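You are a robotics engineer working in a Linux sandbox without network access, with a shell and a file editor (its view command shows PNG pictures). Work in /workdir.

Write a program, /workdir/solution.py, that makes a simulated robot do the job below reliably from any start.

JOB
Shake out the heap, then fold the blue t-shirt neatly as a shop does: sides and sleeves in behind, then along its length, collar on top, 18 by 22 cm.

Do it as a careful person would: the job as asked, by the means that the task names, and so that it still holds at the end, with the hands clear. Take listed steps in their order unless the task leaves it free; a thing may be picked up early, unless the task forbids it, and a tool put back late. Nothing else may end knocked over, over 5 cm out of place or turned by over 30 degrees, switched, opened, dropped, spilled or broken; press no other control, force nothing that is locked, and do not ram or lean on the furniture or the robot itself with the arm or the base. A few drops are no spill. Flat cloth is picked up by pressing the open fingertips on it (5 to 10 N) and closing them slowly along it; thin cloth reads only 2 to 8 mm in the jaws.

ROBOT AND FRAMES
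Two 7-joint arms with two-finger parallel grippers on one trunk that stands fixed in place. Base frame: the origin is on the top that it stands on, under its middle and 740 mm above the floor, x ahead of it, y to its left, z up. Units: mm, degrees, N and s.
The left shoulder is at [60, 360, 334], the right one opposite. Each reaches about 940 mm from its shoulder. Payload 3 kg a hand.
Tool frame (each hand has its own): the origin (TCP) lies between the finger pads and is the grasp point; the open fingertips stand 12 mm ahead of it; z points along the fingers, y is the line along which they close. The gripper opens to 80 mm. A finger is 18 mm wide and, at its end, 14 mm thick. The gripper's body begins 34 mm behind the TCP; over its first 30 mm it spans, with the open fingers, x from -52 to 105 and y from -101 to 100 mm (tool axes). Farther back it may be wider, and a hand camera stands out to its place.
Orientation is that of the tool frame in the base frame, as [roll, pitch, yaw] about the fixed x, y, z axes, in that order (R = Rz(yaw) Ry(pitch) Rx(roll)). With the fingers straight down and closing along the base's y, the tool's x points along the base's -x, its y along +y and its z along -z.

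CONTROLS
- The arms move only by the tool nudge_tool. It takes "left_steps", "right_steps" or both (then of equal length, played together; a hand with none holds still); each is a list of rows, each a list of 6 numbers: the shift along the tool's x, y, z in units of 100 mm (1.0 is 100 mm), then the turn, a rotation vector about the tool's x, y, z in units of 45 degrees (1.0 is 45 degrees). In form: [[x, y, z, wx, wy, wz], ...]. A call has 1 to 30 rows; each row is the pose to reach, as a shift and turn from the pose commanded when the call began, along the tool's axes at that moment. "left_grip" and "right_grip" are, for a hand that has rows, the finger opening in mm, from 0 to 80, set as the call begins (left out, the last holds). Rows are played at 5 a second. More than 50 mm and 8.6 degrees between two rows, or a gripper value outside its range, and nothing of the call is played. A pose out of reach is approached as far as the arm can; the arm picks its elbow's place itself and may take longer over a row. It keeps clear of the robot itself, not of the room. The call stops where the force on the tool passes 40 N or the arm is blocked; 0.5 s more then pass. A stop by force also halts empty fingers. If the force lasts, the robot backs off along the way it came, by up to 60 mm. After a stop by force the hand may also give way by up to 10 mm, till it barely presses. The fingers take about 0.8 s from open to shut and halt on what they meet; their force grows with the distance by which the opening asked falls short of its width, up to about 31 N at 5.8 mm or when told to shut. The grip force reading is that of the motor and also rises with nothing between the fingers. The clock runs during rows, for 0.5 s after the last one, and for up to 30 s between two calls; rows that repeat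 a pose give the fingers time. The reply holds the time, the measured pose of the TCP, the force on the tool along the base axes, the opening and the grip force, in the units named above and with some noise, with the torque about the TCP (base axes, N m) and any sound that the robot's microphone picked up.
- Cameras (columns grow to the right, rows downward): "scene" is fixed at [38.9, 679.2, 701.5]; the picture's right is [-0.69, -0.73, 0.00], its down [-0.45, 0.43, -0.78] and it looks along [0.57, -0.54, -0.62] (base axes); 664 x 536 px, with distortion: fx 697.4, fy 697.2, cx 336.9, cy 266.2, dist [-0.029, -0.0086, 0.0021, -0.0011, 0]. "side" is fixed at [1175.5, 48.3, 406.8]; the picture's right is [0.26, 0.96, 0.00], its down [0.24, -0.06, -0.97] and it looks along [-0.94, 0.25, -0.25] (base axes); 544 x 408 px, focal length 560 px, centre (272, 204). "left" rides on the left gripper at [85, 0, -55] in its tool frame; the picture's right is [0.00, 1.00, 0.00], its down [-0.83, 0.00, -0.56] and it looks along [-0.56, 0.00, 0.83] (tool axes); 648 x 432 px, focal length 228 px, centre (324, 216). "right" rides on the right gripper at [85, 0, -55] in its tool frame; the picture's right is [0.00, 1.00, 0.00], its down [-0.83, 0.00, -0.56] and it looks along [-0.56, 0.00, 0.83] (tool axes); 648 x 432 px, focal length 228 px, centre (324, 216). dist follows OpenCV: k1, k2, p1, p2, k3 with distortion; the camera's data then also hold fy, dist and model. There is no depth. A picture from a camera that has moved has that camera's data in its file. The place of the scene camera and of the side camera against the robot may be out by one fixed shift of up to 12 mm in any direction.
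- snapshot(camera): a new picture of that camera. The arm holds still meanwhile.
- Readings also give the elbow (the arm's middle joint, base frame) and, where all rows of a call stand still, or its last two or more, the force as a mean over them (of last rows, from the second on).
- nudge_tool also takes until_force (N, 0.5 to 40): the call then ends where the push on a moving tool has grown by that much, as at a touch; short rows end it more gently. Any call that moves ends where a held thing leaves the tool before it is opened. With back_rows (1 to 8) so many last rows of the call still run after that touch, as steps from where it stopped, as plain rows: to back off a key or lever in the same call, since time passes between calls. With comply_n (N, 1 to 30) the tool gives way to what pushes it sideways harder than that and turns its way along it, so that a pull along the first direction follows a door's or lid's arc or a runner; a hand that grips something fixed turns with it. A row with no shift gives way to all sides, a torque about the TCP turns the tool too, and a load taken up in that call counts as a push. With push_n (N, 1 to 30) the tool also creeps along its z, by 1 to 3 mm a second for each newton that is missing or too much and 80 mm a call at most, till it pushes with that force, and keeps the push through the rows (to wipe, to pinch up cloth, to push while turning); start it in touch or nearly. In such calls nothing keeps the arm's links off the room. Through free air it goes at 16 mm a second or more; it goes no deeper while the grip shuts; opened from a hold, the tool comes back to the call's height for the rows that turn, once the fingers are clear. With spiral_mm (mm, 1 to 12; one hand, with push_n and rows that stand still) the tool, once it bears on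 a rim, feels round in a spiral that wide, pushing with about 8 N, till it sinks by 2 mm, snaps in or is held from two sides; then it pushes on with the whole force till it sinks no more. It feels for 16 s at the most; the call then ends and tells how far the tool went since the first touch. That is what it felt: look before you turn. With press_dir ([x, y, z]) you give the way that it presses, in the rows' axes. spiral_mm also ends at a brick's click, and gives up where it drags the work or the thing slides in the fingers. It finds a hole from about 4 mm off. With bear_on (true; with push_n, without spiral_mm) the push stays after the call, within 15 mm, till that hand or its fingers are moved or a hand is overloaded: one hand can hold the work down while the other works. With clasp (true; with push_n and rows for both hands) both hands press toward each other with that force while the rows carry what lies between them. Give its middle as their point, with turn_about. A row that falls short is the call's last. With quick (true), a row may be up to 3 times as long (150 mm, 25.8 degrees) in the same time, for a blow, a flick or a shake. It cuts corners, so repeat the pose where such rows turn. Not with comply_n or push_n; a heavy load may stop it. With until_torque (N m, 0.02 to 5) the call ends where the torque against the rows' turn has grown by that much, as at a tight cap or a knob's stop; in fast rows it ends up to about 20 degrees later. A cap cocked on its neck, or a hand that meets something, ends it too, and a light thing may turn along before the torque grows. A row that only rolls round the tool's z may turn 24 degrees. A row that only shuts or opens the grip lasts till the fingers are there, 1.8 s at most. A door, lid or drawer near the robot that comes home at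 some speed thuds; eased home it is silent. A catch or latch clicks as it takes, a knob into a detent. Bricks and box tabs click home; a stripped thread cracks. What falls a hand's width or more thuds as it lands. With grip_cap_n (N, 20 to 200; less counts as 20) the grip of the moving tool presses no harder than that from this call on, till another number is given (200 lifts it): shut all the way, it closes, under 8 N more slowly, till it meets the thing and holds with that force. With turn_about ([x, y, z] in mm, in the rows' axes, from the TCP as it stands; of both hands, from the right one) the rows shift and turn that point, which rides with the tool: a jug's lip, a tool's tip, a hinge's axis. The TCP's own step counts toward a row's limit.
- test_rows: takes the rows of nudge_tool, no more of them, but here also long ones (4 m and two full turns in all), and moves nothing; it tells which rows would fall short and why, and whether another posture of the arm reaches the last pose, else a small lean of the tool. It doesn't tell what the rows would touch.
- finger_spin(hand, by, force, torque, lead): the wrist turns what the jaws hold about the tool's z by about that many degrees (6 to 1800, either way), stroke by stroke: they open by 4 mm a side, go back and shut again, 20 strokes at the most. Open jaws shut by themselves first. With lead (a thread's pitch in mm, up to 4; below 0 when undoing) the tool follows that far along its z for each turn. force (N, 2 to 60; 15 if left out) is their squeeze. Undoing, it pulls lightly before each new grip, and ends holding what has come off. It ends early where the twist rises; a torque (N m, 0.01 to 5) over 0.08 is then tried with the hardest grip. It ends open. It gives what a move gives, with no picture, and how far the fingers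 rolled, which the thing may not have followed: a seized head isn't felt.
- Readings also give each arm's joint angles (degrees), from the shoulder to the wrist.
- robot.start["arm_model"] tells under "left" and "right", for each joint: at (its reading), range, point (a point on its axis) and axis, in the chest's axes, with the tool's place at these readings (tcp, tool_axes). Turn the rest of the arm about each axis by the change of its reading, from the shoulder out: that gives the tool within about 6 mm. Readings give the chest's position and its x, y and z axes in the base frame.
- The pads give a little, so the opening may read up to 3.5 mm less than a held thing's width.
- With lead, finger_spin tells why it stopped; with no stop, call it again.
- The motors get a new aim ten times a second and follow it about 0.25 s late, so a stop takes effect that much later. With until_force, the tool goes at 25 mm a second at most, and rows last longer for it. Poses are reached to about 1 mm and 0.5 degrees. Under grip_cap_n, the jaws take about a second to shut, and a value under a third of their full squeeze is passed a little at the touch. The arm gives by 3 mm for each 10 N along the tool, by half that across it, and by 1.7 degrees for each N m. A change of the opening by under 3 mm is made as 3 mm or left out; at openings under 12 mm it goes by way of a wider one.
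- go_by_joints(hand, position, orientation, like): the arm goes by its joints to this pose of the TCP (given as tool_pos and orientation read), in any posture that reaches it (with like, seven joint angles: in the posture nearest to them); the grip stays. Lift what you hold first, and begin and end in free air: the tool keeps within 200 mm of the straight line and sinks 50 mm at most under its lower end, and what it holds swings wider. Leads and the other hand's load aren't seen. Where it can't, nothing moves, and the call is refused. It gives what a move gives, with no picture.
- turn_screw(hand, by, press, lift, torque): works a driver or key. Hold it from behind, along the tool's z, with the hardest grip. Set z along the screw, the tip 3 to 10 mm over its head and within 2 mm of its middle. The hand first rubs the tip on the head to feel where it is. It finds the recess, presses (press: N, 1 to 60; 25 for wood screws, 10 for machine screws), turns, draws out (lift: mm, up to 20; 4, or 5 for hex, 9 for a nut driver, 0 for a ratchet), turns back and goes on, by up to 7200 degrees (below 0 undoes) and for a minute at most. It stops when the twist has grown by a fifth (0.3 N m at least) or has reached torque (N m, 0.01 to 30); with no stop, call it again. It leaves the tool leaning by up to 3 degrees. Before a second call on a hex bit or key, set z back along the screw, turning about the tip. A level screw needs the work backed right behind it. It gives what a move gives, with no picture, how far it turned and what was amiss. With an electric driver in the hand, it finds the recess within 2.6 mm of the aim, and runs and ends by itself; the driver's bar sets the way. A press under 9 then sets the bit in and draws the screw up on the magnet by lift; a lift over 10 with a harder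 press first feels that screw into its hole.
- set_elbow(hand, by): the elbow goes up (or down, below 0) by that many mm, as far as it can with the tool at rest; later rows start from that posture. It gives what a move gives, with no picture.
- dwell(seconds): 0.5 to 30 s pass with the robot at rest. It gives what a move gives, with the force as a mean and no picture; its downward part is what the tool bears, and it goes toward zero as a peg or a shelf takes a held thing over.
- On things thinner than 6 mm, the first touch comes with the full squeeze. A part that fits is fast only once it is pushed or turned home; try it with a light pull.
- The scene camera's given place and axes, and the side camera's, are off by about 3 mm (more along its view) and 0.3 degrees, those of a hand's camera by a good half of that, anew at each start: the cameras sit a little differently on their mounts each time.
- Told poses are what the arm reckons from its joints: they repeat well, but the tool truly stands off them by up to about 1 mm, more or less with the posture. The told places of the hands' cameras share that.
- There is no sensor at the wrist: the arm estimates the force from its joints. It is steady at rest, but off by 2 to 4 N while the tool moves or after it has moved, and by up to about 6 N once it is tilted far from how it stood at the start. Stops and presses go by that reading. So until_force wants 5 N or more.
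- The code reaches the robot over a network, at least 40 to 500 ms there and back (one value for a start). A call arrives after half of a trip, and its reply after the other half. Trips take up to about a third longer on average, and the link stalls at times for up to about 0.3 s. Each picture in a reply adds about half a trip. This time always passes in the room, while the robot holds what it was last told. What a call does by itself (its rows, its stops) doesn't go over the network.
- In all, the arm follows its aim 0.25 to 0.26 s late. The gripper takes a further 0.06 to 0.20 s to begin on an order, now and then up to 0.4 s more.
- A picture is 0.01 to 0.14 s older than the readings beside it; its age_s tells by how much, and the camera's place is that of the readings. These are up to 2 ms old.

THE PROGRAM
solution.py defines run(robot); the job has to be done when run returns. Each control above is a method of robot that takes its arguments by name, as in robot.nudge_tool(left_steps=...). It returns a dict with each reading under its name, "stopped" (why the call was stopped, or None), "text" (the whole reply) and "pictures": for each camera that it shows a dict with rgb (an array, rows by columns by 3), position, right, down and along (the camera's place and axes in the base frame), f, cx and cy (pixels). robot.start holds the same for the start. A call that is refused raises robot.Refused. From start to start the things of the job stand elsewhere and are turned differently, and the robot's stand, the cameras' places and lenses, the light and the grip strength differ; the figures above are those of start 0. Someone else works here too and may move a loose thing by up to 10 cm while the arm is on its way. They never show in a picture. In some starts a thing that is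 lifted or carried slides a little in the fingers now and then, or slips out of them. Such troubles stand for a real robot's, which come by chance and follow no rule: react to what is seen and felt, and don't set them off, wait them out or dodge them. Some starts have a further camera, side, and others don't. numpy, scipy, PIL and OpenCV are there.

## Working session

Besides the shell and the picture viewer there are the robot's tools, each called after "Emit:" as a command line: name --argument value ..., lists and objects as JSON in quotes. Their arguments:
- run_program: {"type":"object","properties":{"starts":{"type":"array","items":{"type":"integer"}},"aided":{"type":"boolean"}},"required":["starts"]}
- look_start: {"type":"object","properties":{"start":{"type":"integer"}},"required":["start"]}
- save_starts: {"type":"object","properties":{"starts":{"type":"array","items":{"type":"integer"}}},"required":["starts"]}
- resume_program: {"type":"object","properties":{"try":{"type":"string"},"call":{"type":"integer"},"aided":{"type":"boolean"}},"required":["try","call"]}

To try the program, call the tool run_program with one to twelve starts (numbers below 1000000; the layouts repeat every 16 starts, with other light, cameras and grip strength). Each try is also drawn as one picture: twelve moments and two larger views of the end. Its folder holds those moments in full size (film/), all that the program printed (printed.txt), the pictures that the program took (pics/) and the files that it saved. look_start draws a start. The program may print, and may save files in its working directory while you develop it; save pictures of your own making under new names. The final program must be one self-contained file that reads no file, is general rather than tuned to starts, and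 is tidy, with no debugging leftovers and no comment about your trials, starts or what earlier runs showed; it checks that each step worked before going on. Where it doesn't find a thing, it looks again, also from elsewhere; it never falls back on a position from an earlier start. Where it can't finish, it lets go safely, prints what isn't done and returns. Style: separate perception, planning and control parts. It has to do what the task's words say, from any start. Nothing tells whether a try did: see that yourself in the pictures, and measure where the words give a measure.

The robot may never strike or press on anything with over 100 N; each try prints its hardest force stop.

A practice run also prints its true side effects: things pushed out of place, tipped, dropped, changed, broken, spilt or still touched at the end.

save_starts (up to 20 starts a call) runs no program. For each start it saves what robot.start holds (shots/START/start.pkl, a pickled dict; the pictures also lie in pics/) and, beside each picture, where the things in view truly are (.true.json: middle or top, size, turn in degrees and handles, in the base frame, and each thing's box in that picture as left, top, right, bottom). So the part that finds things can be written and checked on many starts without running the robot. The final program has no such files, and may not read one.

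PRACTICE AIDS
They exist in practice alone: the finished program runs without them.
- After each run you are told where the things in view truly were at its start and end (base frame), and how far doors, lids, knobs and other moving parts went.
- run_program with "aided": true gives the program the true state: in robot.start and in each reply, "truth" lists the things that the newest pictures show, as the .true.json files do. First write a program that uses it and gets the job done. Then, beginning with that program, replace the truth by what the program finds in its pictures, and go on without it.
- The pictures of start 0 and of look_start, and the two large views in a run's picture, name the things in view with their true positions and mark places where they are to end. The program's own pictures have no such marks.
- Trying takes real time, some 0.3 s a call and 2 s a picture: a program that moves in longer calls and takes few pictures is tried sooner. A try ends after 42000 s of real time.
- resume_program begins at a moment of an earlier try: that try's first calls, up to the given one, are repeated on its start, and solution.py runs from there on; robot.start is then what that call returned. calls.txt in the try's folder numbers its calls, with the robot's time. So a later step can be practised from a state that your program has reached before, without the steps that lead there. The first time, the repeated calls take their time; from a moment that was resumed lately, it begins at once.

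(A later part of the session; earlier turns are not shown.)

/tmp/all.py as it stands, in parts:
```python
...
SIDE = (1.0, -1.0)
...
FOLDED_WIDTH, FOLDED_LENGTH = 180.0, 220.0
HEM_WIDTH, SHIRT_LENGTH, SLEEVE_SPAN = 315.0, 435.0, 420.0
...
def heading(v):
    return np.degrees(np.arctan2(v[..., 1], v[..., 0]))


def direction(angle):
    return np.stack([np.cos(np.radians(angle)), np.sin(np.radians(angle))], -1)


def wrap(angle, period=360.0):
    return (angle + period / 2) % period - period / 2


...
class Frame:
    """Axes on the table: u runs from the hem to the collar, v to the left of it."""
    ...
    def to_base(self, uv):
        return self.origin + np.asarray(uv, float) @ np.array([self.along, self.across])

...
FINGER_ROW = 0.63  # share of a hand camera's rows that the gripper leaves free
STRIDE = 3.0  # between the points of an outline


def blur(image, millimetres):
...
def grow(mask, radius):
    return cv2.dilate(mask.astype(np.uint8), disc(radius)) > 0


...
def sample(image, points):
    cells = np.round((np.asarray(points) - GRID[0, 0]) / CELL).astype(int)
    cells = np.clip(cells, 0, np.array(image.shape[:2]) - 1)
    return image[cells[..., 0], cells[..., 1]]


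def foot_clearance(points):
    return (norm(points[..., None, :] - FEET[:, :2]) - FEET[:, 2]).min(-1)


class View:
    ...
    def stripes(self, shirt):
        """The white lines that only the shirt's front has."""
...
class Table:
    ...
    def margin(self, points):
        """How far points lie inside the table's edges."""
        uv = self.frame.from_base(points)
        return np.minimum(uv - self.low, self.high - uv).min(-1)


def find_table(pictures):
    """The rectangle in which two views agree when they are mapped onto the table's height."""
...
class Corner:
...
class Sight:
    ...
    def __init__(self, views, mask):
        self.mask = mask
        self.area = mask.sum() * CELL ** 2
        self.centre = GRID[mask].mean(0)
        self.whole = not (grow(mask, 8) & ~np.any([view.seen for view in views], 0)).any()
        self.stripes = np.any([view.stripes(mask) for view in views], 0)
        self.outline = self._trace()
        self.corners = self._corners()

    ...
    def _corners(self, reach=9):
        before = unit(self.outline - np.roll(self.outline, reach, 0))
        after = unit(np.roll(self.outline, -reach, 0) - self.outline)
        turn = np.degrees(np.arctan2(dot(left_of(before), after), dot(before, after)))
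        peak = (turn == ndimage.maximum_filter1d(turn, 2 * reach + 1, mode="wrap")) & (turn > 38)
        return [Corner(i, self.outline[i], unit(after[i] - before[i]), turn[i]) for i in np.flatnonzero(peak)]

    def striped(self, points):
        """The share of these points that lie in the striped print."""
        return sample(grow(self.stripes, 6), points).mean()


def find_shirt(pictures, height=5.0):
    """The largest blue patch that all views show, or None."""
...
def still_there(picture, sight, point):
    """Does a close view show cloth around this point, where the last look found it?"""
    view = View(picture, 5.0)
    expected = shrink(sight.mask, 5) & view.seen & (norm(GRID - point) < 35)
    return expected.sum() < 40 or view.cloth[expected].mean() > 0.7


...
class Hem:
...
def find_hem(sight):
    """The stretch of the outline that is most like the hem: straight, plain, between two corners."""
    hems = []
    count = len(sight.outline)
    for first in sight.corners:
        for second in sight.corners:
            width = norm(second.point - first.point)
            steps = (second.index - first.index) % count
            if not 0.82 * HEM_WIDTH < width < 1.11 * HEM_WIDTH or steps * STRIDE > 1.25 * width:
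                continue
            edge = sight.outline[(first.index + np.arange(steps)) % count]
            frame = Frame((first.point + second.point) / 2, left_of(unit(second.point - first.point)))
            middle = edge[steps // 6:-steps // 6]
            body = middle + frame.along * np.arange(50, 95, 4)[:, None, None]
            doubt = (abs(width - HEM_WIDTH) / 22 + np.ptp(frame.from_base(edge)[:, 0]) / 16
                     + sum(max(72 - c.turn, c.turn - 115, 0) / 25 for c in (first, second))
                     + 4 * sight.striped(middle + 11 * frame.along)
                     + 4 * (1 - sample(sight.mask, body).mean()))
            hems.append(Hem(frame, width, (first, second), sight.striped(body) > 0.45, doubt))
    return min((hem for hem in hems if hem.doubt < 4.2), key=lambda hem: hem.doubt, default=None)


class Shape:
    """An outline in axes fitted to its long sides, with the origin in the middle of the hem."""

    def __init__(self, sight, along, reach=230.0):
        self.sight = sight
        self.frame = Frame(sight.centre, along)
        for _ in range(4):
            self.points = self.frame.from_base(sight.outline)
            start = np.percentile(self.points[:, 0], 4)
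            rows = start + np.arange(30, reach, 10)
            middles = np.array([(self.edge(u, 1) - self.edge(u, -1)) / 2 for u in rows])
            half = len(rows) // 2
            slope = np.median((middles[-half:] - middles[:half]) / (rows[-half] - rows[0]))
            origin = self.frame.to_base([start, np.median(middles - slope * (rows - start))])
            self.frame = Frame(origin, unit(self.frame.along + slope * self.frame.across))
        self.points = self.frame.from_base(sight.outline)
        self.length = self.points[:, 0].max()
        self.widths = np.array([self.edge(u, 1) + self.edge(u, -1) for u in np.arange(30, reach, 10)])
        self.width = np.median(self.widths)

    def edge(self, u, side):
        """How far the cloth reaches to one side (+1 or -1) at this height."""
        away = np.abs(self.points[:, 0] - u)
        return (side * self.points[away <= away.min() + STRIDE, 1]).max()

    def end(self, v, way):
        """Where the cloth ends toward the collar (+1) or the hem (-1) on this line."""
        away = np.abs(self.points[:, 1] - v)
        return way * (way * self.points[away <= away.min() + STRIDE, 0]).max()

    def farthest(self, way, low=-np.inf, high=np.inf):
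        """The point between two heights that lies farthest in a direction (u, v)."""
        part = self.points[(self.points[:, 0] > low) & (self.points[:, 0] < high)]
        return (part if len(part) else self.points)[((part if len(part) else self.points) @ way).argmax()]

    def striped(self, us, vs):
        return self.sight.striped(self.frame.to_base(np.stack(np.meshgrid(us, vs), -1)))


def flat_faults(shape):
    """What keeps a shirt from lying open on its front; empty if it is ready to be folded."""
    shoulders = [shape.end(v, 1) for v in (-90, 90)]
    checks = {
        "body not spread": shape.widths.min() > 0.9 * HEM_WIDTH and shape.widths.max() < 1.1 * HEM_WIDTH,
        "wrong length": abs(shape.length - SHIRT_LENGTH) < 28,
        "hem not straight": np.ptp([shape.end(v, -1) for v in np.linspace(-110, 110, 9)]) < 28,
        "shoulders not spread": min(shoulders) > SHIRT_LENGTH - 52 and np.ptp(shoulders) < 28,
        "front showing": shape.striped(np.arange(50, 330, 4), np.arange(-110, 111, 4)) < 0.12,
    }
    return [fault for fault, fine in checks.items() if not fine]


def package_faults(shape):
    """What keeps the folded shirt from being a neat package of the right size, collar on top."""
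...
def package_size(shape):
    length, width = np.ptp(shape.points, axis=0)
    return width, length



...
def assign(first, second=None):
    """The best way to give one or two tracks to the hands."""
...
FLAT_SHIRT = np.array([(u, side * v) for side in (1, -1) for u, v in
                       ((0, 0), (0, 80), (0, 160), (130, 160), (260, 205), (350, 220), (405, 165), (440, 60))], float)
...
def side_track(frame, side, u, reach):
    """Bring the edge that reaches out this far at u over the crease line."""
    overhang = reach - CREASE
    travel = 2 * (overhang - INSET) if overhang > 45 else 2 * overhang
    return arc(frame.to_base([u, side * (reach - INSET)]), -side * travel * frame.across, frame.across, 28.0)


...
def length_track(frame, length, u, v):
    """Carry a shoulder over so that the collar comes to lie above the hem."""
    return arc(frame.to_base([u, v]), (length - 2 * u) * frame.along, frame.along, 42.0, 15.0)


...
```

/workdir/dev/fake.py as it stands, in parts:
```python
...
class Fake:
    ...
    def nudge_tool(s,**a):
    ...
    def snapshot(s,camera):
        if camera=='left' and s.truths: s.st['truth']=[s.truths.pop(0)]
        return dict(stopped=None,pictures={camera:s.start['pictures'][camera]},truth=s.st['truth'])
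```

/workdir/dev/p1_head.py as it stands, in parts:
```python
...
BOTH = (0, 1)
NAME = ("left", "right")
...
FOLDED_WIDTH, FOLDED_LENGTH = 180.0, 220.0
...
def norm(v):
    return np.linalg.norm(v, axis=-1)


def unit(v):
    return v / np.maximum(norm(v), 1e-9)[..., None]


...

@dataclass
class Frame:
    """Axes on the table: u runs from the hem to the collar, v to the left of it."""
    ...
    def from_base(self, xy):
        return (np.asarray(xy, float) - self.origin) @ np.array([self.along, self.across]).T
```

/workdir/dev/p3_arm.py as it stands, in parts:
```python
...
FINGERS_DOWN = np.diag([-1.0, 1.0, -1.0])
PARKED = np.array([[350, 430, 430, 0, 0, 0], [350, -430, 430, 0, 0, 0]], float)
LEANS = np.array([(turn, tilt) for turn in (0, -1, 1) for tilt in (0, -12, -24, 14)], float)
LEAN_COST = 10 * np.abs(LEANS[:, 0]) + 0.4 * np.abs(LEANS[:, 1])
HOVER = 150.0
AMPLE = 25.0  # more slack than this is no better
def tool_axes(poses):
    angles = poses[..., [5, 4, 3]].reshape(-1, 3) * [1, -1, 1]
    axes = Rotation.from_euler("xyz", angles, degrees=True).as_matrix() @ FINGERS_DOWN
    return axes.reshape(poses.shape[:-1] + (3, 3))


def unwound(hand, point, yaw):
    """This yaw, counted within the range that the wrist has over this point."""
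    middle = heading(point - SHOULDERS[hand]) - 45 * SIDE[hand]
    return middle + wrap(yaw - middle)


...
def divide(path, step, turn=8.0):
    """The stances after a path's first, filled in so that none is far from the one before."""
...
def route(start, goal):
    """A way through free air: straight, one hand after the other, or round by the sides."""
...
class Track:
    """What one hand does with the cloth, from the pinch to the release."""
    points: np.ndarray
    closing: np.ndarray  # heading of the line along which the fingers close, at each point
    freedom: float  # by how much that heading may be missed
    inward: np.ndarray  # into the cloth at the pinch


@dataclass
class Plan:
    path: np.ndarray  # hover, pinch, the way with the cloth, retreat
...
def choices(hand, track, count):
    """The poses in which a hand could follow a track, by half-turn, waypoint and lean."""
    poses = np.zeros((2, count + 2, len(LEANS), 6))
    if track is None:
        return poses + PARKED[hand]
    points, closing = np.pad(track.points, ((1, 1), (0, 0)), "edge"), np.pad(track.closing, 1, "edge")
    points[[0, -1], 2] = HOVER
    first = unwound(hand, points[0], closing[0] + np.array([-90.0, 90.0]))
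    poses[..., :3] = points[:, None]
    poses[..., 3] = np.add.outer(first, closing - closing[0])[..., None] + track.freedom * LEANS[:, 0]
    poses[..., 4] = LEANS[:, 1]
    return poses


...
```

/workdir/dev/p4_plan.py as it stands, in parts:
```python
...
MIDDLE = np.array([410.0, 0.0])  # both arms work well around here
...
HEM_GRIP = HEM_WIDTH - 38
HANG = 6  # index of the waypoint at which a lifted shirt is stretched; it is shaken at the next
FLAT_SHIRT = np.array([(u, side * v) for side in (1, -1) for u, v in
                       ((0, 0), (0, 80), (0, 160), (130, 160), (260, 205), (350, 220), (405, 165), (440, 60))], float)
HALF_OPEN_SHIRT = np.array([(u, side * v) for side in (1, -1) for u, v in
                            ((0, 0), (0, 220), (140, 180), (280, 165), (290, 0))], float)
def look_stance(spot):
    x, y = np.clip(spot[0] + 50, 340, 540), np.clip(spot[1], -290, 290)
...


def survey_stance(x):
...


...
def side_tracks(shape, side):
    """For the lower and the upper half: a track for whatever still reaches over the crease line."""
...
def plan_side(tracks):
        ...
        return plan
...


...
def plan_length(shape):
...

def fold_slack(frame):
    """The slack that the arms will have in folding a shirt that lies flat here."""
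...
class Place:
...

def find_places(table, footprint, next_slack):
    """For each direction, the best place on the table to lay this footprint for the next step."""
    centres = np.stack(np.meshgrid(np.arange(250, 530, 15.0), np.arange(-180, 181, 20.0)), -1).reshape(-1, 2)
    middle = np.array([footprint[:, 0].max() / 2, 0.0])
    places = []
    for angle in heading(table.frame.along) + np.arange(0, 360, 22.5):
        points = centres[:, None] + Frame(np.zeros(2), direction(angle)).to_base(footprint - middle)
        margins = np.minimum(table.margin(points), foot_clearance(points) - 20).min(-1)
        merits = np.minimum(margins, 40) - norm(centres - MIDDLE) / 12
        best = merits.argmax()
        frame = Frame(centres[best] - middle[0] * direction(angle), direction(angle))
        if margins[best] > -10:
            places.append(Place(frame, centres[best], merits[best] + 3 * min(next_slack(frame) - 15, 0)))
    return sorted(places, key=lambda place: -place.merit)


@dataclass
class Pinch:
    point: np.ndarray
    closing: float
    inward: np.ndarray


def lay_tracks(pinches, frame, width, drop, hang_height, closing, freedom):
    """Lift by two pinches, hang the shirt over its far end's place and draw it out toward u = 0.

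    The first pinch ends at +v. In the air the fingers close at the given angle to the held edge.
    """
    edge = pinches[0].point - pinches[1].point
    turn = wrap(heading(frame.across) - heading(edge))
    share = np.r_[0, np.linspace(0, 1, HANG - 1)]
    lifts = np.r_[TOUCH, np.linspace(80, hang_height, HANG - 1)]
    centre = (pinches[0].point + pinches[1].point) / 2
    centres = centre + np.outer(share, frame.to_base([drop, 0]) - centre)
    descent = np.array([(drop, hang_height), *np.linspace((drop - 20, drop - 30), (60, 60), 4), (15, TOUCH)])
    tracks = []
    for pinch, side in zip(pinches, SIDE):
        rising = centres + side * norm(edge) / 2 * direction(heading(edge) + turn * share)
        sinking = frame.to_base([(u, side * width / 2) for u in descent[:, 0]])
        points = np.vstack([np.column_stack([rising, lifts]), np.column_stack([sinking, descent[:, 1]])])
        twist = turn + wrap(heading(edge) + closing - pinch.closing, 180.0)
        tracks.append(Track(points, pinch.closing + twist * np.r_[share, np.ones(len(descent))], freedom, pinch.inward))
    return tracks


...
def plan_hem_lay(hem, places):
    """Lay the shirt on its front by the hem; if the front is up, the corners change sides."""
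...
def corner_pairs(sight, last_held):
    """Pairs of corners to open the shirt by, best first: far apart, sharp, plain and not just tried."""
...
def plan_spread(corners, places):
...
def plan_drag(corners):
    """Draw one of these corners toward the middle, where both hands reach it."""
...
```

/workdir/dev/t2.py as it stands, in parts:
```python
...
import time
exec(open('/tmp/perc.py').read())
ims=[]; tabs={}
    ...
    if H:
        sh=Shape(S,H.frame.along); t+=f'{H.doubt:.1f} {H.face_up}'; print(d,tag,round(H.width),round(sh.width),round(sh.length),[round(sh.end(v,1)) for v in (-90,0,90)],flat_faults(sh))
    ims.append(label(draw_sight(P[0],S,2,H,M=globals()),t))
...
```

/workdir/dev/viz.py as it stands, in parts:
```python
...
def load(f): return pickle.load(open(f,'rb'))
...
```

```bash
cd /workdir/dev
cat > t4.py <<'E'
import pickle,time
src=open('/tmp/all.py').read()
exec(src)
tabs=pickle.load(open('tabs.pkl','rb'))
def folds(frame):
    f=[(side_track(frame, side, 16, HEM_WIDTH / 2), side_track(frame, side, 340, SLEEVE_SPAN / 2)) for side in SIDE]
    f.append([length_track(frame, SHIRT_LENGTH, SHIRT_LENGTH - 30, side * (FOLDED_WIDTH / 2 - 18)) for side in SIDE])
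    return f
for s in (9,13,3,2):
    o,a,l,h=tabs[s]; T=Table(Frame(o,a),l,h); print(s,o,a,l,h)
    res=[]
    for ang in heading(a)+np.arange(0,360,22.5):
        best=None
        for cx in np.arange(250,480,20.):
          for cy in np.arange(-200,201,40.):
            fr=Frame(np.array([cx,cy])-220*direction(ang),direction(ang))
            pts=fr.to_base(FLAT_SHIRT); m=T.margin(pts).min(); f=foot_clearance(pts).min()
            if m<0 or m>45 or f<10: continue
            sl=[assign(*t).slack for t in folds(fr)]
            if best is None or min(sl)>min(best[-1]): best=(int(wrap(ang)),cx,cy,round(m),round(f),[round(x) for x in sl])
        print('  ',best)
E
time python t4.py
```

```text
9 [200.   0.] [0.9998477  0.01745241] [-1400.  -750.] [340. 420.]
   (1, np.float64(310.0), np.float64(0.0), 10, 35, [10, 16, -20])
   (23, np.float64(290.0), np.float64(160.0), 9, 42, [10, 21, -20])
   (46, np.float64(290.0), np.float64(-40.0), 3, 35, [-18, 25, 1])
   (68, np.float64(270.0), np.float64(0.0), 17, 37, [-21, 14, -10])
   (91, np.float64(310.0), np.float64(40.0), 9, 74, [-9, 29, -19])
   (113, np.float64(310.0), np.float64(-200.0), 1, 44, [-7, 56, -7])
   (136, np.float64(270.0), np.float64(-80.0), 3, 19, [25, 26, -31])
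   (158, np.float64(270.0), np.float64(-80.0), 7, 15, [-6, 29, -31])
   (-179, np.float64(310.0), np.float64(0.0), 10, 50, [41, 36, -19])
   (-156, np.float64(250.0), np.float64(120.0), 23, 12, [32, -29, -21])
   None
   (-111, np.float64(290.0), np.float64(-80.0), 19, 39, [25, -11, -12])
   (-89, np.float64(310.0), np.float64(-40.0), 11, 79, [31, -16, -20])
   (-66, np.float64(270.0), np.float64(40.0), 16, 50, [-16, -14, -15])
   (-44, np.float64(290.0), np.float64(-120.0), 5, 25, [25, -15, -20])
   (-21, np.float64(290.0), np.float64(-120.0), 18, 39, [12, 20, -24])
13 [200.   0.] [1. 0.] [-1400.  -605.] [390. 570.]
   (0, np.float64(370.0), np.float64(0.0), 0, 95, [47, 47, 0])
   (22, np.float64(350.0), np.float64(120.0), 6, 96, [24, 38, -7])
   (45, np.float64(330.0), np.float64(160.0), 13, 76, [-4, 44, 2])
   (67, np.float64(330.0), np.float64(0.0), 7, 94, [-15, 34, 6])
   (90, np.float64(370.0), np.float64(40.0), 0, 118, [11, 46, 6])
   (112, np.float64(350.0), np.float64(-160.0), 8, 82, [7, 74, 13])
   (135, np.float64(310.0), np.float64(-120.0), 11, 57, [22, 47, -7])
   (157, np.float64(310.0), np.float64(-80.0), 16, 43, [-6, 31, -24])
   (-180, np.float64(370.0), np.float64(0.0), 0, 107, [40, 40, 2])
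   (-157, np.float64(310.0), np.float64(80.0), 16, 43, [31, -6, -24])
   (-135, np.float64(310.0), np.float64(120.0), 11, 57, [47, 22, -7])
   (-112, np.float64(350.0), np.float64(160.0), 8, 82, [74, 7, 13])
   (-90, np.float64(370.0), np.float64(-40.0), 0, 118, [46, 11, 6])
   (-67, np.float64(330.0), np.float64(0.0), 7, 94, [34, -15, 6])
   (-45, np.float64(330.0), np.float64(-160.0), 13, 76, [44, -4, 2])
   (-22, np.float64(350.0), np.float64(-120.0), 6, 96, [38, 24, -7])
3 [200.   0.] [0.01745241 0.9998477 ] [-755. -450.] [ 430. 1400.]
   (89, np.float64(430.0), np.float64(40.0), 1, 161, [26, 83, 16])
   (111, np.float64(410.0), np.float64(80.0), 9, 132, [27, 27, 26])
   (134, np.float64(370.0), np.float64(-80.0), 10, 82, [37, 85, 31])
   (156, np.float64(370.0), np.float64(-80.0), 14, 86, [25, 38, 6])
   (179, np.float64(430.0), np.float64(40.0), 1, 155, [32, 24, 16])
   (-158, np.float64(370.0), np.float64(80.0), 17, 84, [32, 25, 11])
   (-136, np.float64(370.0), np.float64(80.0), 13, 86, [84, 27, 28])
   (-113, np.float64(390.0), np.float64(80.0), 29, 90, [60, 25, 26])
   (-91, np.float64(430.0), np.float64(40.0), 1, 155, [86, 17, 16])
   (-68, np.float64(390.0), np.float64(0.0), 7, 155, [35, 17, 26])
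   (-46, np.float64(390.0), np.float64(-120.0), 10, 87, [62, 28, 25])
   (-23, np.float64(410.0), np.float64(0.0), 6, 101, [25, 36, 16])
   (-1, np.float64(430.0), np.float64(40.0), 1, 139, [55, 28, 16])
   (21, np.float64(410.0), np.float64(120.0), 8, 112, [25, 33, 16])
   (44, np.float64(370.0), np.float64(80.0), 34, 54, [27, 26, 26])
   (66, np.float64(390.0), np.float64(0.0), 7, 153, [14, 29, 25])
2 [200.   0.] [0.70710678 0.70710678] [-230. -265.] [435. 485.]
   (45, np.float64(370.0), np.float64(120.0), 10, 73, [24, 43, 16])
   (67, np.float64(250.0), np.float64(40.0), 26, 15, [-26, 26, -5])
   (90, np.float64(270.0), np.float64(80.0), 3, 25, [-56, 23, -14])
   (112, np.float64(270.0), np.float64(80.0), 8, 21, [-8, 13, -22])
   (135, np.float64(370.0), np.float64(120.0), 10, 80, [24, 31, -1])
   (157, np.float64(290.0), np.float64(120.0), 22, 13, [-1, 22, -49])
   (-180, np.float64(310.0), np.float64(120.0), 3, 19, [35, 20, -37])
   (-157, np.float64(310.0), np.float64(80.0), 12, 43, [31, -6, -24])
   (-135, np.float64(370.0), np.float64(120.0), 10, 104, [89, 25, 15])
   (-112, np.float64(270.0), np.float64(160.0), 8, 15, [31, -40, -11])
   (-90, np.float64(310.0), np.float64(120.0), 4, 12, [25, -55, -3])
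   (-67, np.float64(270.0), np.float64(40.0), 10, 52, [-14, -19, -18])
   (-45, np.float64(370.0), np.float64(120.0), 10, 92, [22, 22, -4])
   (-22, np.float64(310.0), np.float64(120.0), 19, 17, [4, -25, -50])
   (0, np.float64(330.0), np.float64(120.0), 10, 14, [-8, 17, -32])
   (22, np.float64(330.0), np.float64(120.0), 5, 77, [21, 34, -15])
real	0m45.251s
user	0m40.404s
sys	0m4.954s
```

```bash
cd /workdir/dev
python - <<'E'
import re
s=open('p3_arm.py').read()
s=s.replace('''LEANS = np.array([(turn, tilt) for turn in (0, -1, 1) for tilt in (0, -12, -24, 14)], float)
LEAN_COST = 10 * np.abs(LEANS[:, 0]) + 0.4 * np.abs(LEANS[:, 1])
''','''LEANS = np.array([(turn, tilt, 0) for turn in (0, -1, 1) for tilt in (0, -12, -24, 12)] + [(0, -36, 0)]
                 + [(0, tilt, roll) for tilt in (0, -20, 12) for roll in (-18, 18)], float)
LEAN_COST = np.abs(LEANS) @ [10, 0.4, 0.8]
ASKEW = (LEANS[:, 1] < -30) | (LEANS[:, 2] != 0)  # no good for a pinch
''')
s=s.replace("    poses[..., 4] = LEANS[:, 1]\n","    poses[..., 4:] = LEANS[:, 1:]\n    poses[:, 1, ASKEW] = poses[:, 1, :1]\n")
open('p3_arm.py','w').write(s)
s=open('p4_plan.py').read()
a=s.index('def find_places'); b=s.index('@dataclass\nclass Pinch')
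s=s[:a]+'''def find_places(table, footprint, next_slack):
    """For each direction, the best place on the table to lay this footprint for the next step."""
    grid = np.stack(np.meshgrid(np.arange(250, 500, 8.0), np.arange(-200, 201, 40.0)), -1)
    middle = np.array([footprint[:, 0].max() / 2, 0.0])
    places = []
    for angle in heading(table.frame.along) + np.arange(0, 360, 22.5):
        points = grid[..., None, :] + Frame(np.zeros(2), direction(angle)).to_base(footprint - middle)
        margins = np.minimum(table.margin(points), foot_clearance(points) - 15).min(-1)
        merits = 2 * np.minimum(margins - 12, 0) - norm(grid - MIDDLE) / 12
        best = Place(None, None, -150.0)
        for line in np.argsort(-merits.max(-1)):
            centre, merit = grid[line, merits[line].argmax()], merits[line].max()
            if merit > best.merit + 3 and margins[line].max() > -15:
                frame = Frame(centre - middle[0] * direction(angle), direction(angle))
                merit += 3 * min(next_slack(frame) - 15, 0)
                best = max(best, Place(frame, centre, merit), key=lambda place: place.merit)
        if best.frame:
            places.append(best)
    return sorted(places, key=lambda place: -place.merit)


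'''+s[b:]
open('p4_plan.py','w').write(s)
E
cat p1_head.py p2_perc.py p3_arm.py p4_plan.py > /tmp/all.py
cat > t3.py <<'E'
import pickle,time
exec(open('/tmp/all.py').read())
tabs=pickle.load(open('tabs.pkl','rb'))
for s in (3,9,13,2,12,7):
    o,a,l,h=tabs[s]; T=Table(Frame(o,a),l,h); t=time.time()
    P=find_places(T,FLAT_SHIRT,fold_slack); t1=time.time()-t
    print(s,'flat',round(t1,1),[(int(heading(p.frame.along)),p.centre.astype(int).tolist(),round(p.merit),round(fold_slack(p.frame))) for p in P])
    t=time.time(); Q=find_places(T,HALF_OPEN_SHIRT,regrip_slack); t1=time.time()-t
    print(s,'half',round(t1,1),[(int(heading(p.frame.along)),p.centre.astype(int).tolist(),round(p.merit)) for p in Q])
    for q in Q[:8]:
        out=[]
        for up in (False,True):
            fr=Frame(q.frame.to_base([260,0]),-q.frame.along)
            H=Hem(fr,305,tuple(Corner(0,fr.to_base([0,sd*152]),None,90) for sd in SIDE),up,0)
            t=time.time(); plan,pl=plan_hem_lay(H,P)
            out.append(None if plan is None else (int(heading(pl.frame.along)),round(pl.merit),round(plan.slack),round(time.time()-t,1)))
        print('    ',int(heading(q.frame.along)),out)
E
python t3.py
```

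```text
3 flat 3.4 [(89, [410, 0], 0, 21), (179, [410, 0], 0, 22), (-91, [410, 0], 0, 21), (-1, [410, 0], 0, 20), (111, [402, 0], -1, 23), (-113, [402, 0], -1, 26), (-23, [402, 0], -1, 23), (21, [402, 0], -1, 29), (-68, [378, 0], -3, 24), (66, [378, 0], -3, 22), (-46, [386, -40], -4, 24), (44, [386, -40], -4, 18), (134, [362, 0], -4, 22), (-136, [362, 0], -4, 21), (-158, [370, 80], -18, 11), (156, [370, -40], -25, 8)]
3 half 0.2 [(89, [410, 0], 0), (156, [410, 0], 0), (179, [410, 0], 0), (-158, [410, 0], 0), (-91, [410, 0], 0), (-68, [410, 0], 0), (-46, [410, 0], 0), (-23, [410, 0], 0), (-1, [410, 0], 0), (21, [410, 0], 0), (44, [410, 0], 0), (66, [410, 0], 0), (111, [378, 0], -3), (134, [378, 0], -3), (-136, [378, 0], -3), (-113, [378, 0], -3)]
     89 [(-136, -4, 24, 0.7), (179, 0, 29, 0.7)]
     156 [(-23, -1, 24, 0.7), (179, 0, 27, 0.7)]
     179 [(-23, -1, 23, 0.7), (179, 0, 23, 0.7)]
     -158 [(21, -1, 25, 0.7), (179, 0, 25, 0.7)]
     -91 [(134, -4, 25, 0.8), (179, 0, 34, 0.7)]
     -68 [(134, -4, 23, 0.7), (-23, -1, 23, 0.8)]
     -46 [(179, 0, 27, 0.7), (-23, -1, 24, 0.7)]
     -23 [(179, 0, 44, 0.7), (-23, -1, 24, 0.7)]
9 flat 10.4 [(91, [306, 40], -49, 2), (-179, [306, 0], -60, -2), (1, [306, 0], -63, -3), (-89, [306, -40], -67, -4), (23, [290, 120], -75, -5), (113, [298, -200], -77, -4), (-111, [290, -80], -91, -11), (-66, [274, 0], -96, -13), (-44, [274, 80], -101, -14), (-21, [290, -120], -104, -15), (46, [282, -80], -107, -16), (68, [274, 0], -110, -18), (158, [274, -80], -129, -18), (136, [274, -160], -149, -18)]
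9 half 0.2 [(1, [378, 0], -3), (-179, [378, 0], -3), (23, [338, 0], -6), (-21, [338, 0], -6), (68, [322, 0], -7), (-66, [322, 40], -8), (46, [314, 40], -9), (91, [306, 0], -9), (158, [306, 0], -9), (-156, [306, 0], -9), (-89, [306, 0], -9), (-44, [314, -40], -9), (136, [266, -40], -12), (113, [266, 80], -14), (-134, [266, 80], -14), (-111, [266, -80], -14)]
     1 [(-179, -60, 25, 0.2), (91, -49, 30, 0.3)]
     -179 [(91, -49, 20, 0.3), (-179, -60, 25, 0.2)]
     23 [(-179, -60, 25, 0.2), (91, -49, 30, 0.3)]
     -21 [(-179, -60, 25, 0.2), (91, -49, 30, 0.3)]
     68 [(-179, -60, 25, 0.3), (91, -49, 30, 0.2)]
     -66 [(91, -49, 29, 0.2), (-179, -60, 25, 0.3)]
     46 [(-179, -60, 25, 0.3), (-179, -60, 24, 0.4)]
     91 [(-179, -60, 25, 0.3), (91, -49, 25, 0.2)]
13 flat 10.8 [(90, [354, 40], -6, 15), (-90, [354, -40], -6, 15), (112, [346, -160], -17, 14), (-112, [346, 160], -17, 14), (-22, [338, -120], -17, 13), (22, [338, 120], -17, 13), (180, [354, -40], -27, 8), (0, [354, -40], -38, 4), (-45, [330, -160], -39, 7), (45, [330, 160], -39, 7), (67, [322, 0], -68, -5), (-67, [322, 0], -68, -5), (135, [306, -120], -91, -11), (-135, [306, 120], -91, -11), (-157, [306, 80], -129, -24), (157, [306, -80], -129, -24)]
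13 half 0.2 [(0, [410, 0], 0), (180, [410, 0], 0), (22, [386, 0], -2), (-22, [386, 0], -2), (67, [370, 0], -3), (-67, [370, 0], -3), (45, [362, 0], -4), (-45, [362, 0], -4), (90, [354, 0], -5), (157, [354, 0], -5), (-157, [354, 0], -5), (-90, [354, 0], -5), (135, [314, 0], -8), (-135, [314, 0], -8), (112, [314, 40], -9), (-112, [314, -40], -9)]
     0 [(180, -27, 29, 0.3), (90, -6, 25, 0.3)]
     180 [(90, -6, 24, 0.3), (180, -27, 24, 0.3)]
     22 [(180, -27, 29, 0.3), (90, -6, 25, 0.3)]
     -22 [(180, -27, 29, 0.3), (-90, -6, 25, 0.3)]
     67 [(-90, -6, 25, 0.3), (90, -6, 25, 0.3)]
     -67 [(90, -6, 25, 0.3), (-90, -6, 25, 0.3)]
     45 [(-90, -6, 24, 0.5), (90, -6, 25, 0.3)]
     -45 [(90, -6, 24, 0.5), (-90, -6, 25, 0.3)]
2 flat 4.2 [(45, [362, 120], -11, 21), (-135, [362, 120], -11, 20), (-45, [362, 120], -16, 13), (135, [362, 120], -37, 6), (22, [314, 120], -72, -5), (112, [298, 120], -107, -16), (-67, [266, 40], -115, -19), (67, [266, 40], -124, -22), (-112, [306, 80], -125, -11), (-157, [306, 80], -129, -24), (0, [338, 120], -133, -20)]
2 half 0.2 [(135, [386, 40], -4), (-45, [386, 40], -4), (-67, [330, 40], -7), (-22, [330, 40], -7), (-112, [346, 80], -9), (22, [346, 80], -9), (-90, [338, 80], -9), (0, [338, 80], -9), (45, [322, 80], -10), (112, [322, 80], -10), (157, [322, 80], -10), (-135, [322, 80], -10), (90, [306, 120], -13), (-157, [266, 80], -14), (67, [346, 160], -14), (180, [250, 40], -144)]
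     135 [(-45, -16, 24, 0.1), (-135, -11, 24, 0.2)]
     -45 [(-135, -11, 25, 0.2), (-45, -16, 24, 0.2)]
     -67 [(-135, -11, 25, 0.2), (-45, -16, 24, 0.2)]
     -22 [(-135, -11, 25, 0.1), (-45, -16, 24, 0.2)]
     -112 [(-135, -11, 25, 0.2), (-135, -11, 27, 0.1)]
     22 [(-135, -11, 25, 0.1), (-45, -16, 24, 0.2)]
     -90 [(-135, -11, 24, 0.2), (-135, -11, 24, 0.2)]
     0 [(-135, -11, 25, 0.1), (-45, -16, 24, 0.2)]
12 flat 4.1 [(136, [370, 0], -3, 20), (-134, [370, 0], -3, 20), (46, [402, 40], -3, 24), (-44, [402, 40], -3, 24), (-156, [386, 40], -4, 15), (0, [370, 40], -5, 15), (-21, [386, 40], -5, 15), (23, [402, 80], -7, 20), (-66, [386, 40], -7, 14), (68, [354, 0], -14, 12), (91, [338, 40], -17, 12), (113, [370, 80], -26, 9), (-179, [338, 40], -46, 2), (-111, [362, 40], -48, 1), (-89, [330, 0], -74, -7), (158, [346, 40], -125, -25)]
12 half 0.2 [(136, [410, 0], 0), (-66, [410, 0], 0), (-44, [410, 0], 0), (-21, [410, 0], 0), (-111, [386, 0], -2), (23, [386, 0], -2), (-89, [378, 0], -3), (0, [378, 0], -3), (46, [370, 0], -3), (113, [410, 40], -3), (158, [370, 0], -3), (-134, [370, 0], -3), (68, [354, 40], -6), (91, [354, 40], -6), (-179, [354, 40], -6), (-156, [354, 40], -6)]
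     136 [(-66, -7, 26, 0.5), (136, -3, 27, 0.4)]
     -66 [(136, -3, 25, 0.5), (-66, -7, 25, 0.5)]
     -44 [(136, -3, 27, 0.5), (-66, -7, 26, 0.5)]
     -21 [(-156, -4, 29, 0.5), (-44, -3, 24, 0.6)]
     -111 [(136, -3, 27, 0.5), (-134, -3, 26, 0.5)]
     23 [(-156, -4, 29, 0.4), (-44, -3, 24, 0.6)]
     -89 [(136, -3, 27, 0.6), (-134, -3, 26, 0.5)]
     0 [(-156, -4, 29, 0.5), (-44, -3, 24, 0.6)]
7 flat 6.0 [(45, [386, 80], -7, 25), (135, [386, 80], -7, 23), (-45, [386, 80], -7, 24), (-135, [346, 40], -9, 14), (-112, [370, 120], -11, 16), (112, [362, 120], -23, 11), (-157, [370, 80], -27, 8), (22, [378, 120], -36, 7), (0, [386, 120], -37, 6), (-22, [370, 80], -56, -1), (90, [274, 40], -73, -5), (-67, [330, 40], -85, -11), (67, [410, 120], -100, -15), (180, [258, 0], -116, -12), (-90, [250, -40], -138, -18)]
7 half 0.2 [(135, [410, 0], 0), (-45, [410, 0], 0), (-67, [394, 40], -4), (-22, [394, 40], -4), (-112, [370, 40], -5), (22, [370, 40], -5), (-90, [354, 40], -6), (0, [354, 40], -6), (45, [346, 40], -6), (112, [346, 40], -6), (157, [346, 40], -6), (-135, [346, 40], -6), (90, [330, 80], -9), (-157, [330, 80], -9), (67, [370, 120], -11), (180, [370, 120], -11)]
     135 [(-45, -7, 25, 0.4), (135, -7, 44, 0.3)]
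     -45 [(135, -7, 44, 0.3), (-45, -7, 25, 0.4)]
     -67 [(135, -7, 40, 0.2), (-45, -7, 25, 0.4)]
     -22 [(135, -7, 44, 0.3), (-45, -7, 22, 0.4)]
     -112 [(135, -7, 28, 0.4), (-135, -9, 30, 0.4)]
     22 [(135, -7, 44, 0.3), (-45, -7, 22, 0.4)]
     -90 [(135, -7, 24, 0.3), (-135, -9, 30, 0.4)]
     0 [(135, -7, 44, 0.3), (-45, -7, 22, 0.4)]
```

```bash
cd /workdir/dev
cat > p5_ctl.py <<'E'


# ---------------------------------------------------------------- control

RAISE = np.array([0.0, 0.0, 1.0, 0.0, 0.0, 0.0])
PINCH_OPENING, RELEASE_OPENING = 40, 32
PRESS = 8.0  # newtons on the open fingertips
TAUT = 5.5  # newtons of pull in stretched cloth
ROWS_PER_CALL = 22  # these turn a hand by less than half a turn


class Setback(Exception):
    """A step went wrong; the hands let go and the next look tells how to go on."""


def width_of(stance):
    return norm(stance[0, :2] - stance[1, :2])


def with_width(path, width):
    """The same stances with the hands this far apart."""
    path = np.array(path)
    middle = path[..., :2].mean(-2, keepdims=True)
    path[..., :2] = middle + unit(path[..., :2] - middle) * width / 2
    return path


class Arms:
    def __init__(self, robot):
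        self.robot = robot
        self.readings = robot.start

    def stance(self):
        poses = []
        for hand in BOTH:
            point = np.array(self.readings[NAME[hand] + "_tool_pos"], float)
            axes = Rotation.from_euler("xyz", self.readings[NAME[hand] + "_orientation"], degrees=True).as_matrix()
            roll, pitch, yaw = Rotation.from_matrix(axes @ FINGERS_DOWN).as_euler("xyz", degrees=True)
            poses.append([*point, unwound(hand, point, yaw), -pitch, roll])
        return np.array(poses)

    def opening(self, hand):
        return self.readings[NAME[hand] + "_finger_gap"]

    def hold(self, hands):
        """Is there cloth between the shut fingers of all these hands?"""
        return all(self.opening(hand) > 1.0 for hand in hands)

    def picture(self, hand):
        return self.robot.snapshot(camera=NAME[hand])["pictures"][NAME[hand]]

    def nudge(self, rows, hands, opening=None, **options):
        """Play stances in one call; returns why it was stopped, or None."""
        now, rows = self.stance(), np.array(rows)
        for hand in hands:
            axes = tool_axes(now[hand])
            shifts = (rows[:, hand, :3] - now[hand, :3]) @ axes / 100
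            turns = Rotation.from_matrix(axes.T @ tool_axes(rows[:, hand])).as_rotvec(degrees=True) / 45
            options[NAME[hand] + "_steps"] = np.hstack([shifts, turns]).tolist()
            if opening is not None:
                options[NAME[hand] + "_grip"] = opening
        self.readings = self.robot.nudge_tool(**options)
        return self.readings["stopped"]

    def move(self, path, hands=BOTH, step=44.0, opening=None):
        rows = list(path)
        while rows:
            rows = list(divide([self.stance(), *rows], step))
            part, rows = rows[:ROWS_PER_CALL], rows[ROWS_PER_CALL:]
            stopped = self.nudge(part, hands, opening)
            if stopped:
                raise Setback(stopped)
            missed = (self.stance() - part[-1])[list(hands)]
            if norm(missed[:, :3]).max() > 12 or np.abs(wrap(missed[:, 3:])).max() > 15:
                raise Setback("an arm fell short of its aim")

    def travel(self, goal, opening=None):
        """Take the empty hands to a stance, by way of the sides if the first try falls short."""
        try:
            self.move(route(self.stance(), goal), opening=opening)
        except Setback:
            self.move(route(self.stance(), PARKED))
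            self.move(route(self.stance(), goal), opening=opening)

    def pictures_from(self, stance):
        self.travel(stance)
        return [self.picture(hand) for hand in BOTH]

    def pinch(self, stance, inward):
        """Press the open fingertips on the cloth and close them; a hand that misses tries farther in."""
        stance, hands = stance.copy(), list(inward)
        for _ in range(3):
            self.move([stance + height * RAISE for height in (30, 15, 0)], hands, opening=PINCH_OPENING)
            self.nudge([self.stance()] * 4, hands, push_n=PRESS)
            self.nudge([self.stance()], hands, opening=0, push_n=PRESS)
            hands = [hand for hand in hands if not self.hold([hand])]
            if not hands:
                return
            for hand in hands:
                stance[hand, :2] += 7 * inward[hand]
        raise Setback("the fingers caught no cloth")

    def carry(self, path, hands, step=44.0):
        """Move with the cloth; if one hand loses it, the other still takes it to the path's end."""
        try:
            self.move(path, hands, step)
        except Setback:
            if self.hold(hands):
                raise
            self.move(path[-1:], hands, step)

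    def stretch(self, width):
        """Draw the hands apart to this width, or till the cloth between them is nearly taut."""
        stance = self.stance()
        if width > width_of(stance) + 6:
            if self.nudge(divide([stance, with_width(stance, width)], 20.0), BOTH, until_force=TAUT):
                self.move([with_width(self.stance(), width_of(self.stance()) - 25)])

    def shake(self):
        stance = self.stance()
        self.nudge([stance + height * RAISE for height in (60, -45, 60, -45, 0, 0, 0, 0)], BOTH, quick=True)

    def release(self, hands):
        self.nudge([self.stance()], hands, opening=RELEASE_OPENING)

    def let_go(self):
        """From any state: set down what is held, open the fingers and rise clear of the table."""
        shut = [hand for hand in BOTH if self.opening(hand) < RELEASE_OPENING - 5]
        if shut:
            stance = self.stance()
            stance[:, 2] = np.minimum(stance[:, 2], 60)
            self.nudge(divide([self.stance(), stance], 44.0), shut)
            self.release(shut)
        stance = self.stance()
        if stance[:, 2].min() < HOVER - 10:
            stance[:, 2] = np.maximum(stance[:, 2], HOVER)
            self.nudge(divide([self.stance(), stance], 44.0), BOTH)
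E
cat > p6_job.py <<'E'


# ---------------------------------------------------------------- the job

SEARCH_SPOTS = np.array([[400, 0], [400, 290], [400, -290], [280, 0], [500, 0]], float)
WIDEST_STRETCH = 560.0


class Unfinished(Exception):
    """The job cannot be taken any further."""


class Job:
    def __init__(self, arms):
        self.arms = arms
        self.spot = MIDDLE  # where the shirt is expected
        self.flat_places = self.half_open_places = None

    def do(self):
        self.survey()
        faults = []
        for _ in range(4):
            try:
                shape = self.open_out()
                shape = self.fold_sides(shape)
                faults = self.fold_length(shape)
            except Setback as setback:
                faults = [str(setback)]
                self.arms.let_go()
            if not faults:
                return
            print("Not right yet:", ", ".join(faults))
        raise Unfinished(", ".join(faults))

    def survey(self):
        for x in (430, 370, 490):
            pictures = self.arms.pictures_from(survey_stance(x))
            table, sight = find_table(pictures), find_shirt(pictures)
            if sight:
                self.spot = sight.centre
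            if table:
                self.flat_places = find_places(table, FLAT_SHIRT, fold_slack)
                self.half_open_places = find_places(table, HALF_OPEN_SHIRT, regrip_slack)
            if self.flat_places and self.half_open_places:
                return
        raise Unfinished("no room to spread the shirt was found on the table")

    def look(self, height=5.0):
        """Find the shirt and see it from straight above."""
        spots = [self.spot, *SEARCH_SPOTS]
        for _ in range(8):
            stance = look_stance(spots.pop(0))
            sight = find_shirt(self.arms.pictures_from(stance), height)
            if sight:
                self.spot = sight.centre
                if norm(look_stance(sight.centre) - stance).max() < 65:
                    return sight
                spots.insert(0, sight.centre)
            if not spots:
                break
        raise Unfinished("the shirt was not found")

    def handle(self, plan, sight, work):
        """Pinch as planned, do the work with the cloth and let go. Tells whether the hold lasted."""
        hands = list(plan.inward)
        try:
            self.arms.travel(plan.path[0], PINCH_OPENING)
            if not all(still_there(self.arms.picture(hand), sight, plan.path[1, hand, :2]) for hand in hands):
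                raise Setback("the shirt has been moved")
            self.arms.pinch(plan.path[1], plan.inward)
            last = work(plan.path[2:], hands)
            held = self.arms.hold(hands)
            self.arms.release(hands)
            self.arms.move([last], hands)
            if not held:
                raise Setback("the cloth slipped out of the fingers")
            return True
        except Setback as setback:
            print("Setback:", setback)
            self.arms.let_go()
            return False

    def carry_over(self, plan, sight):
        def work(path, hands):
            self.arms.carry(path[:-1], hands, step=25.0)
            return path[-1]

        return self.handle(plan, sight, work)

    def shake_and_lay(self, plan, place, sight, widest):
        def work(path, hands):
            self.arms.carry(path[:RISE], hands)
            if self.arms.hold(hands):
                self.arms.stretch(widest)
                self.arms.shake()
            path = with_width(path[RISE + 1:], width_of(self.arms.stance()))
            self.arms.carry(path[:-1], hands)
            self.spot = place.centre
            return path[-1]

        return self.handle(plan, sight, work)

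    def open_out(self):
        """Shake the shirt out until it lies flat on its front."""
        shaken, hem_lays, drags, last_held = False, 0, 0, None
        for _ in range(12):
            sight = self.look()
            hem = find_hem(sight)
            if hem and shaken:
                shape = Shape(sight, hem.frame.along)
                faults = flat_faults(shape)
                if not faults:
                    return shape
                print("Not flat yet:", ", ".join(faults))
            plan, place = plan_hem_lay(hem, self.flat_places) if hem and hem_lays < 2 else (None, None)
            if plan:
                print("Shaking the shirt out by its hem")
                shaken = self.shake_and_lay(plan, place, sight, HEM_GRIP)
                hem_lays += shaken
                last_held = plan.path[-1, :, :2]
                continue
            shaken, hem_lays = False, 0
            for corners in corner_pairs(sight, last_held)[:6]:
                plan, place = plan_spread(corners, self.half_open_places)
                if plan:
                    print("Shaking the heap out by two corners")
                    if self.shake_and_lay(plan, place, sight, WIDEST_STRETCH):
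                        drags, last_held = 0, self.arms.stance()[:, :2]
                    break
                plan = plan_drag(corners) if drags < 2 else None
                if plan:
                    print("Drawing a corner within reach of both hands")
                    drags += self.carry_over(plan, sight)
                    break
            else:
                plan = plan_drag(sight.rim())
                if not plan:
                    raise Unfinished("the shirt is out of reach")
                print("Drawing the heap apart")
                self.carry_over(plan, sight)
        raise Unfinished("the shirt could not be laid flat")

    def fold_side(self, shape, side):
        """Fold one side and its sleeve in, then tuck in whatever still stands out."""
        guide = (-side, shape.edges(-side))
        for attempt in range(5):
            tracks = side_tracks(shape, side)
            if not tracks:
                return shape
            if attempt == 4:
                break
            print("Folding a side in" if attempt == 0 else "Tucking the side in")
            self.carry_over(reachable(plan_side(tracks)), shape.sight)
            shape = Shape(self.look(), shape.frame.along, guide)
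            if abs(shape.length - SHIRT_LENGTH) > 35 or np.abs(shape.edges(-side) - guide[1]).max() > 20:
                raise Setback("the shirt is out of shape")
        raise Setback("a side does not stay folded")

    def fold_sides(self, shape):
        shape = self.fold_side(shape, 1)
        shape = Shape(shape.sight, shape.frame.along, (1, FOLDED_WIDTH / 2))
        return self.fold_side(shape, -1)

    def fold_length(self, shape):
        """Fold the collar end over the hem; returns what is wrong with the package."""
        for _ in range(3):
            print("Folding the collar end over")
            shape = Shape(shape.sight, shape.frame.along)
            self.spot = shape.frame.to_base([FOLDED_LENGTH / 2, 0])
            self.carry_over(reachable(plan_length(shape)), shape.sight)
            sight = self.look(height=15.0)
            shape = Shape(sight, shape.frame.along)
            if shape.length < SHIRT_LENGTH - 35:
                break
        print("The folded shirt measures %.0f by %.0f mm" % package_size(shape))
        return package_faults(shape)


def reachable(plan):
    if plan.slack < -15:
        raise Setback("the fold is out of reach")
    return plan


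def run(robot):
    arms = Arms(robot)
    try:
        Job(arms).do()
        print("The shirt is folded")
    except (Unfinished, Setback, robot.Refused) as reason:
        print("The shirt is not folded as asked:", reason)
    finally:
        arms.let_go()
E
python - <<'E'
s=open('p4_plan.py').read()
s=s.replace("HANG = 6  # index of the waypoint at which a lifted shirt is stretched; it is shaken at the next\n","RISE = 5  # waypoints from the pinch up to where the shirt hangs\n")
s=s.replace("np.linspace(0, 1, HANG - 1)","np.linspace(0, 1, RISE)").replace("np.linspace(80, hang_height, HANG - 1)","np.linspace(80, hang_height, RISE)")
s=s.replace("margins - 12, 0","margins - 8, 0")
open('p4_plan.py','w').write(s)

s=open('p2_perc.py').read()
s=s.replace('''    inward: np.ndarray
    turn: float

''','''    inward: np.ndarray
    turn: float
    striped: float

''')
s=s.replace('''        self.whole = not (grow(mask, 8) & ~np.any([view.seen for view in views], 0)).any()
        self.stripes = np.any([view.stripes(mask) for view in views], 0)
''','''        self.stripes = grow(np.any([view.stripes(mask) for view in views], 0), 6)
''')
s=s.replace('''        return [Corner(i, self.outline[i], unit(after[i] - before[i]), turn[i]) for i in np.flatnonzero(peak)]
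''','''        return [self._corner(i, unit(after[i] - before[i]), turn[i]) for i in np.flatnonzero(peak)]

    def _corner(self, index, inward, turn):
        point = self.outline[index]
        return Corner(index, point, inward, turn, self.striped(point + np.outer(np.arange(8, 26, 2), inward)))

    def rim(self):
        """Places all round the outline, for a heap that has no corners to take."""
        return [self._corner(i, unit(self.centre - self.outline[i]), 0.0) for i in range(0, len(self.outline), 15)]
''')
s=s.replace("sample(grow(self.stripes, 6), points).mean()","sample(self.stripes, points).mean()")
a=s.index('class Shape'); b=s.index('    def edge(')
s=s[:a]+'''class Shape:
    """An outline in axes fitted to its long sides, with the origin in the middle of the hem.

    A guide (side, distances) fits the axes to one side alone, which is that far from the middle.
    """

    def __init__(self, sight, along, guide=None):
        self.sight = sight
        self.frame = Frame(sight.centre, along)
        self.points = self.frame.from_base(sight.outline)
        self._shift(np.percentile(self.points[:, 0], 4), 0.0, 0.0)
        for _ in range(4):
            middles = guide[0] * (self.edges(guide[0]) - guide[1]) if guide else (self.edges(1) - self.edges(-1)) / 2
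            half = len(BODY_ROWS) // 2
            slope = np.median(middles[half:] - middles[:half]) / (BODY_ROWS[half] - BODY_ROWS[0])
            hem = np.median([self.end(v, -1) for v in middles[0] + np.arange(-60, 61, 15)])
            self._shift(hem, np.median(middles - slope * BODY_ROWS), slope)
        self.length = self.points[:, 0].max()

    def _shift(self, u, v, slope):
        self.frame = Frame(self.frame.to_base([u, v]), unit(self.frame.along + slope * self.frame.across))
        self.points = self.frame.from_base(self.sight.outline)

    def edges(self, side):
        return np.array([self.edge(u, side) for u in BODY_ROWS])

'''+s[b:]
a=s.index('    def farthest'); b=s.index('    def striped(self, us')
s=s[:a]+s[b:]
s=s.replace("STRIDE = 3.0  # between the points of an outline\n","STRIDE = 3.0  # between the points of an outline\nBODY_ROWS = np.arange(25, 225, 10.0)  # heights over the hem at which the sides are straight\n")
s=s.replace('''    shoulders = [shape.end(v, 1) for v in (-90, 90)]
    checks = {
        "body not spread": shape.widths.min() > 0.9 * HEM_WIDTH and shape.widths.max() < 1.1 * HEM_WIDTH,
''','''    shoulders = [shape.end(v, 1) for v in (-90, 90)]
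    widths = shape.edges(1) + shape.edges(-1)
    checks = {
        "body not spread": widths.min() > 0.9 * HEM_WIDTH and widths.max() < 1.1 * HEM_WIDTH,
''')
s=s.replace('''min(shoulders) > SHIRT_LENGTH - 52 and np.ptp(shoulders) < 28,
''','''min(shoulders) > SHIRT_LENGTH - 42 and np.ptp(shoulders) < 22,
        "sleeve underneath": min(shape.edge(320, side) for side in SIDE) > HEM_WIDTH / 2 + 10,
''')
s=s.replace("hem.doubt < 4.2","hem.doubt < 3.3")
open('p2_perc.py','w').write(s)
E
cat > build.sh <<'E'
cd /workdir/dev; cat p1_head.py p2_perc.py p3_arm.py p4_plan.py p5_ctl.py p6_job.py > /tmp/all.py
E
sh build.sh
sed -i 's#/tmp/perc.py#/tmp/all.py#; s#round(sh.width),##' t2.py; python t2.py
```

```text
0.5267763137817383 0.12919998168945312
007_start3 one 306 279 [273, 269, 264] ['body not spread', 'wrong length', 'shoulders not spread', 'sleeve underneath', 'front showing']
007_start11 one 312 267 [265, 262, 259] ['body not spread', 'wrong length', 'shoulders not spread', 'sleeve underneath', 'front showing']
007_start19 one 305 275 [271, 267, 263] ['body not spread', 'wrong length', 'shoulders not spread', 'sleeve underneath', 'front showing']
007_start27 one 305 277 [269, 260, 252] ['body not spread', 'wrong length', 'shoulders not spread', 'sleeve underneath', 'front showing']
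007_start35 one 305 274 [272, 271, 268] ['body not spread', 'wrong length', 'shoulders not spread', 'sleeve underneath', 'front showing']
007_start43 one 306 274 [270, 263, 257] ['body not spread', 'wrong length', 'shoulders not spread', 'sleeve underneath', 'front showing']
007_start11 two 309 416 [408, 416, 413] []
007_start19 two 303 416 [401, 414, 402] []
007_start27 two 301 418 [389, 393, 401] ['shoulders not spread']
007_start35 two 301 427 [420, 426, 425] []
007_start43 two 305 427 [422, 424, 426] []
005_start9 00[56] 308 261 [259, 257, 237] ['body not spread', 'wrong length', 'shoulders not spread', 'sleeve underneath', 'front showing']
005_start11 00[56] 311 285 [285, 279, 267] ['body not spread', 'wrong length', 'shoulders not spread', 'sleeve underneath', 'front showing']
005_start13 00[56] 310 383 [379, 317, 303] ['body not spread', 'wrong length', 'hem not straight', 'shoulders not spread', 'sleeve underneath', 'front showing']
```

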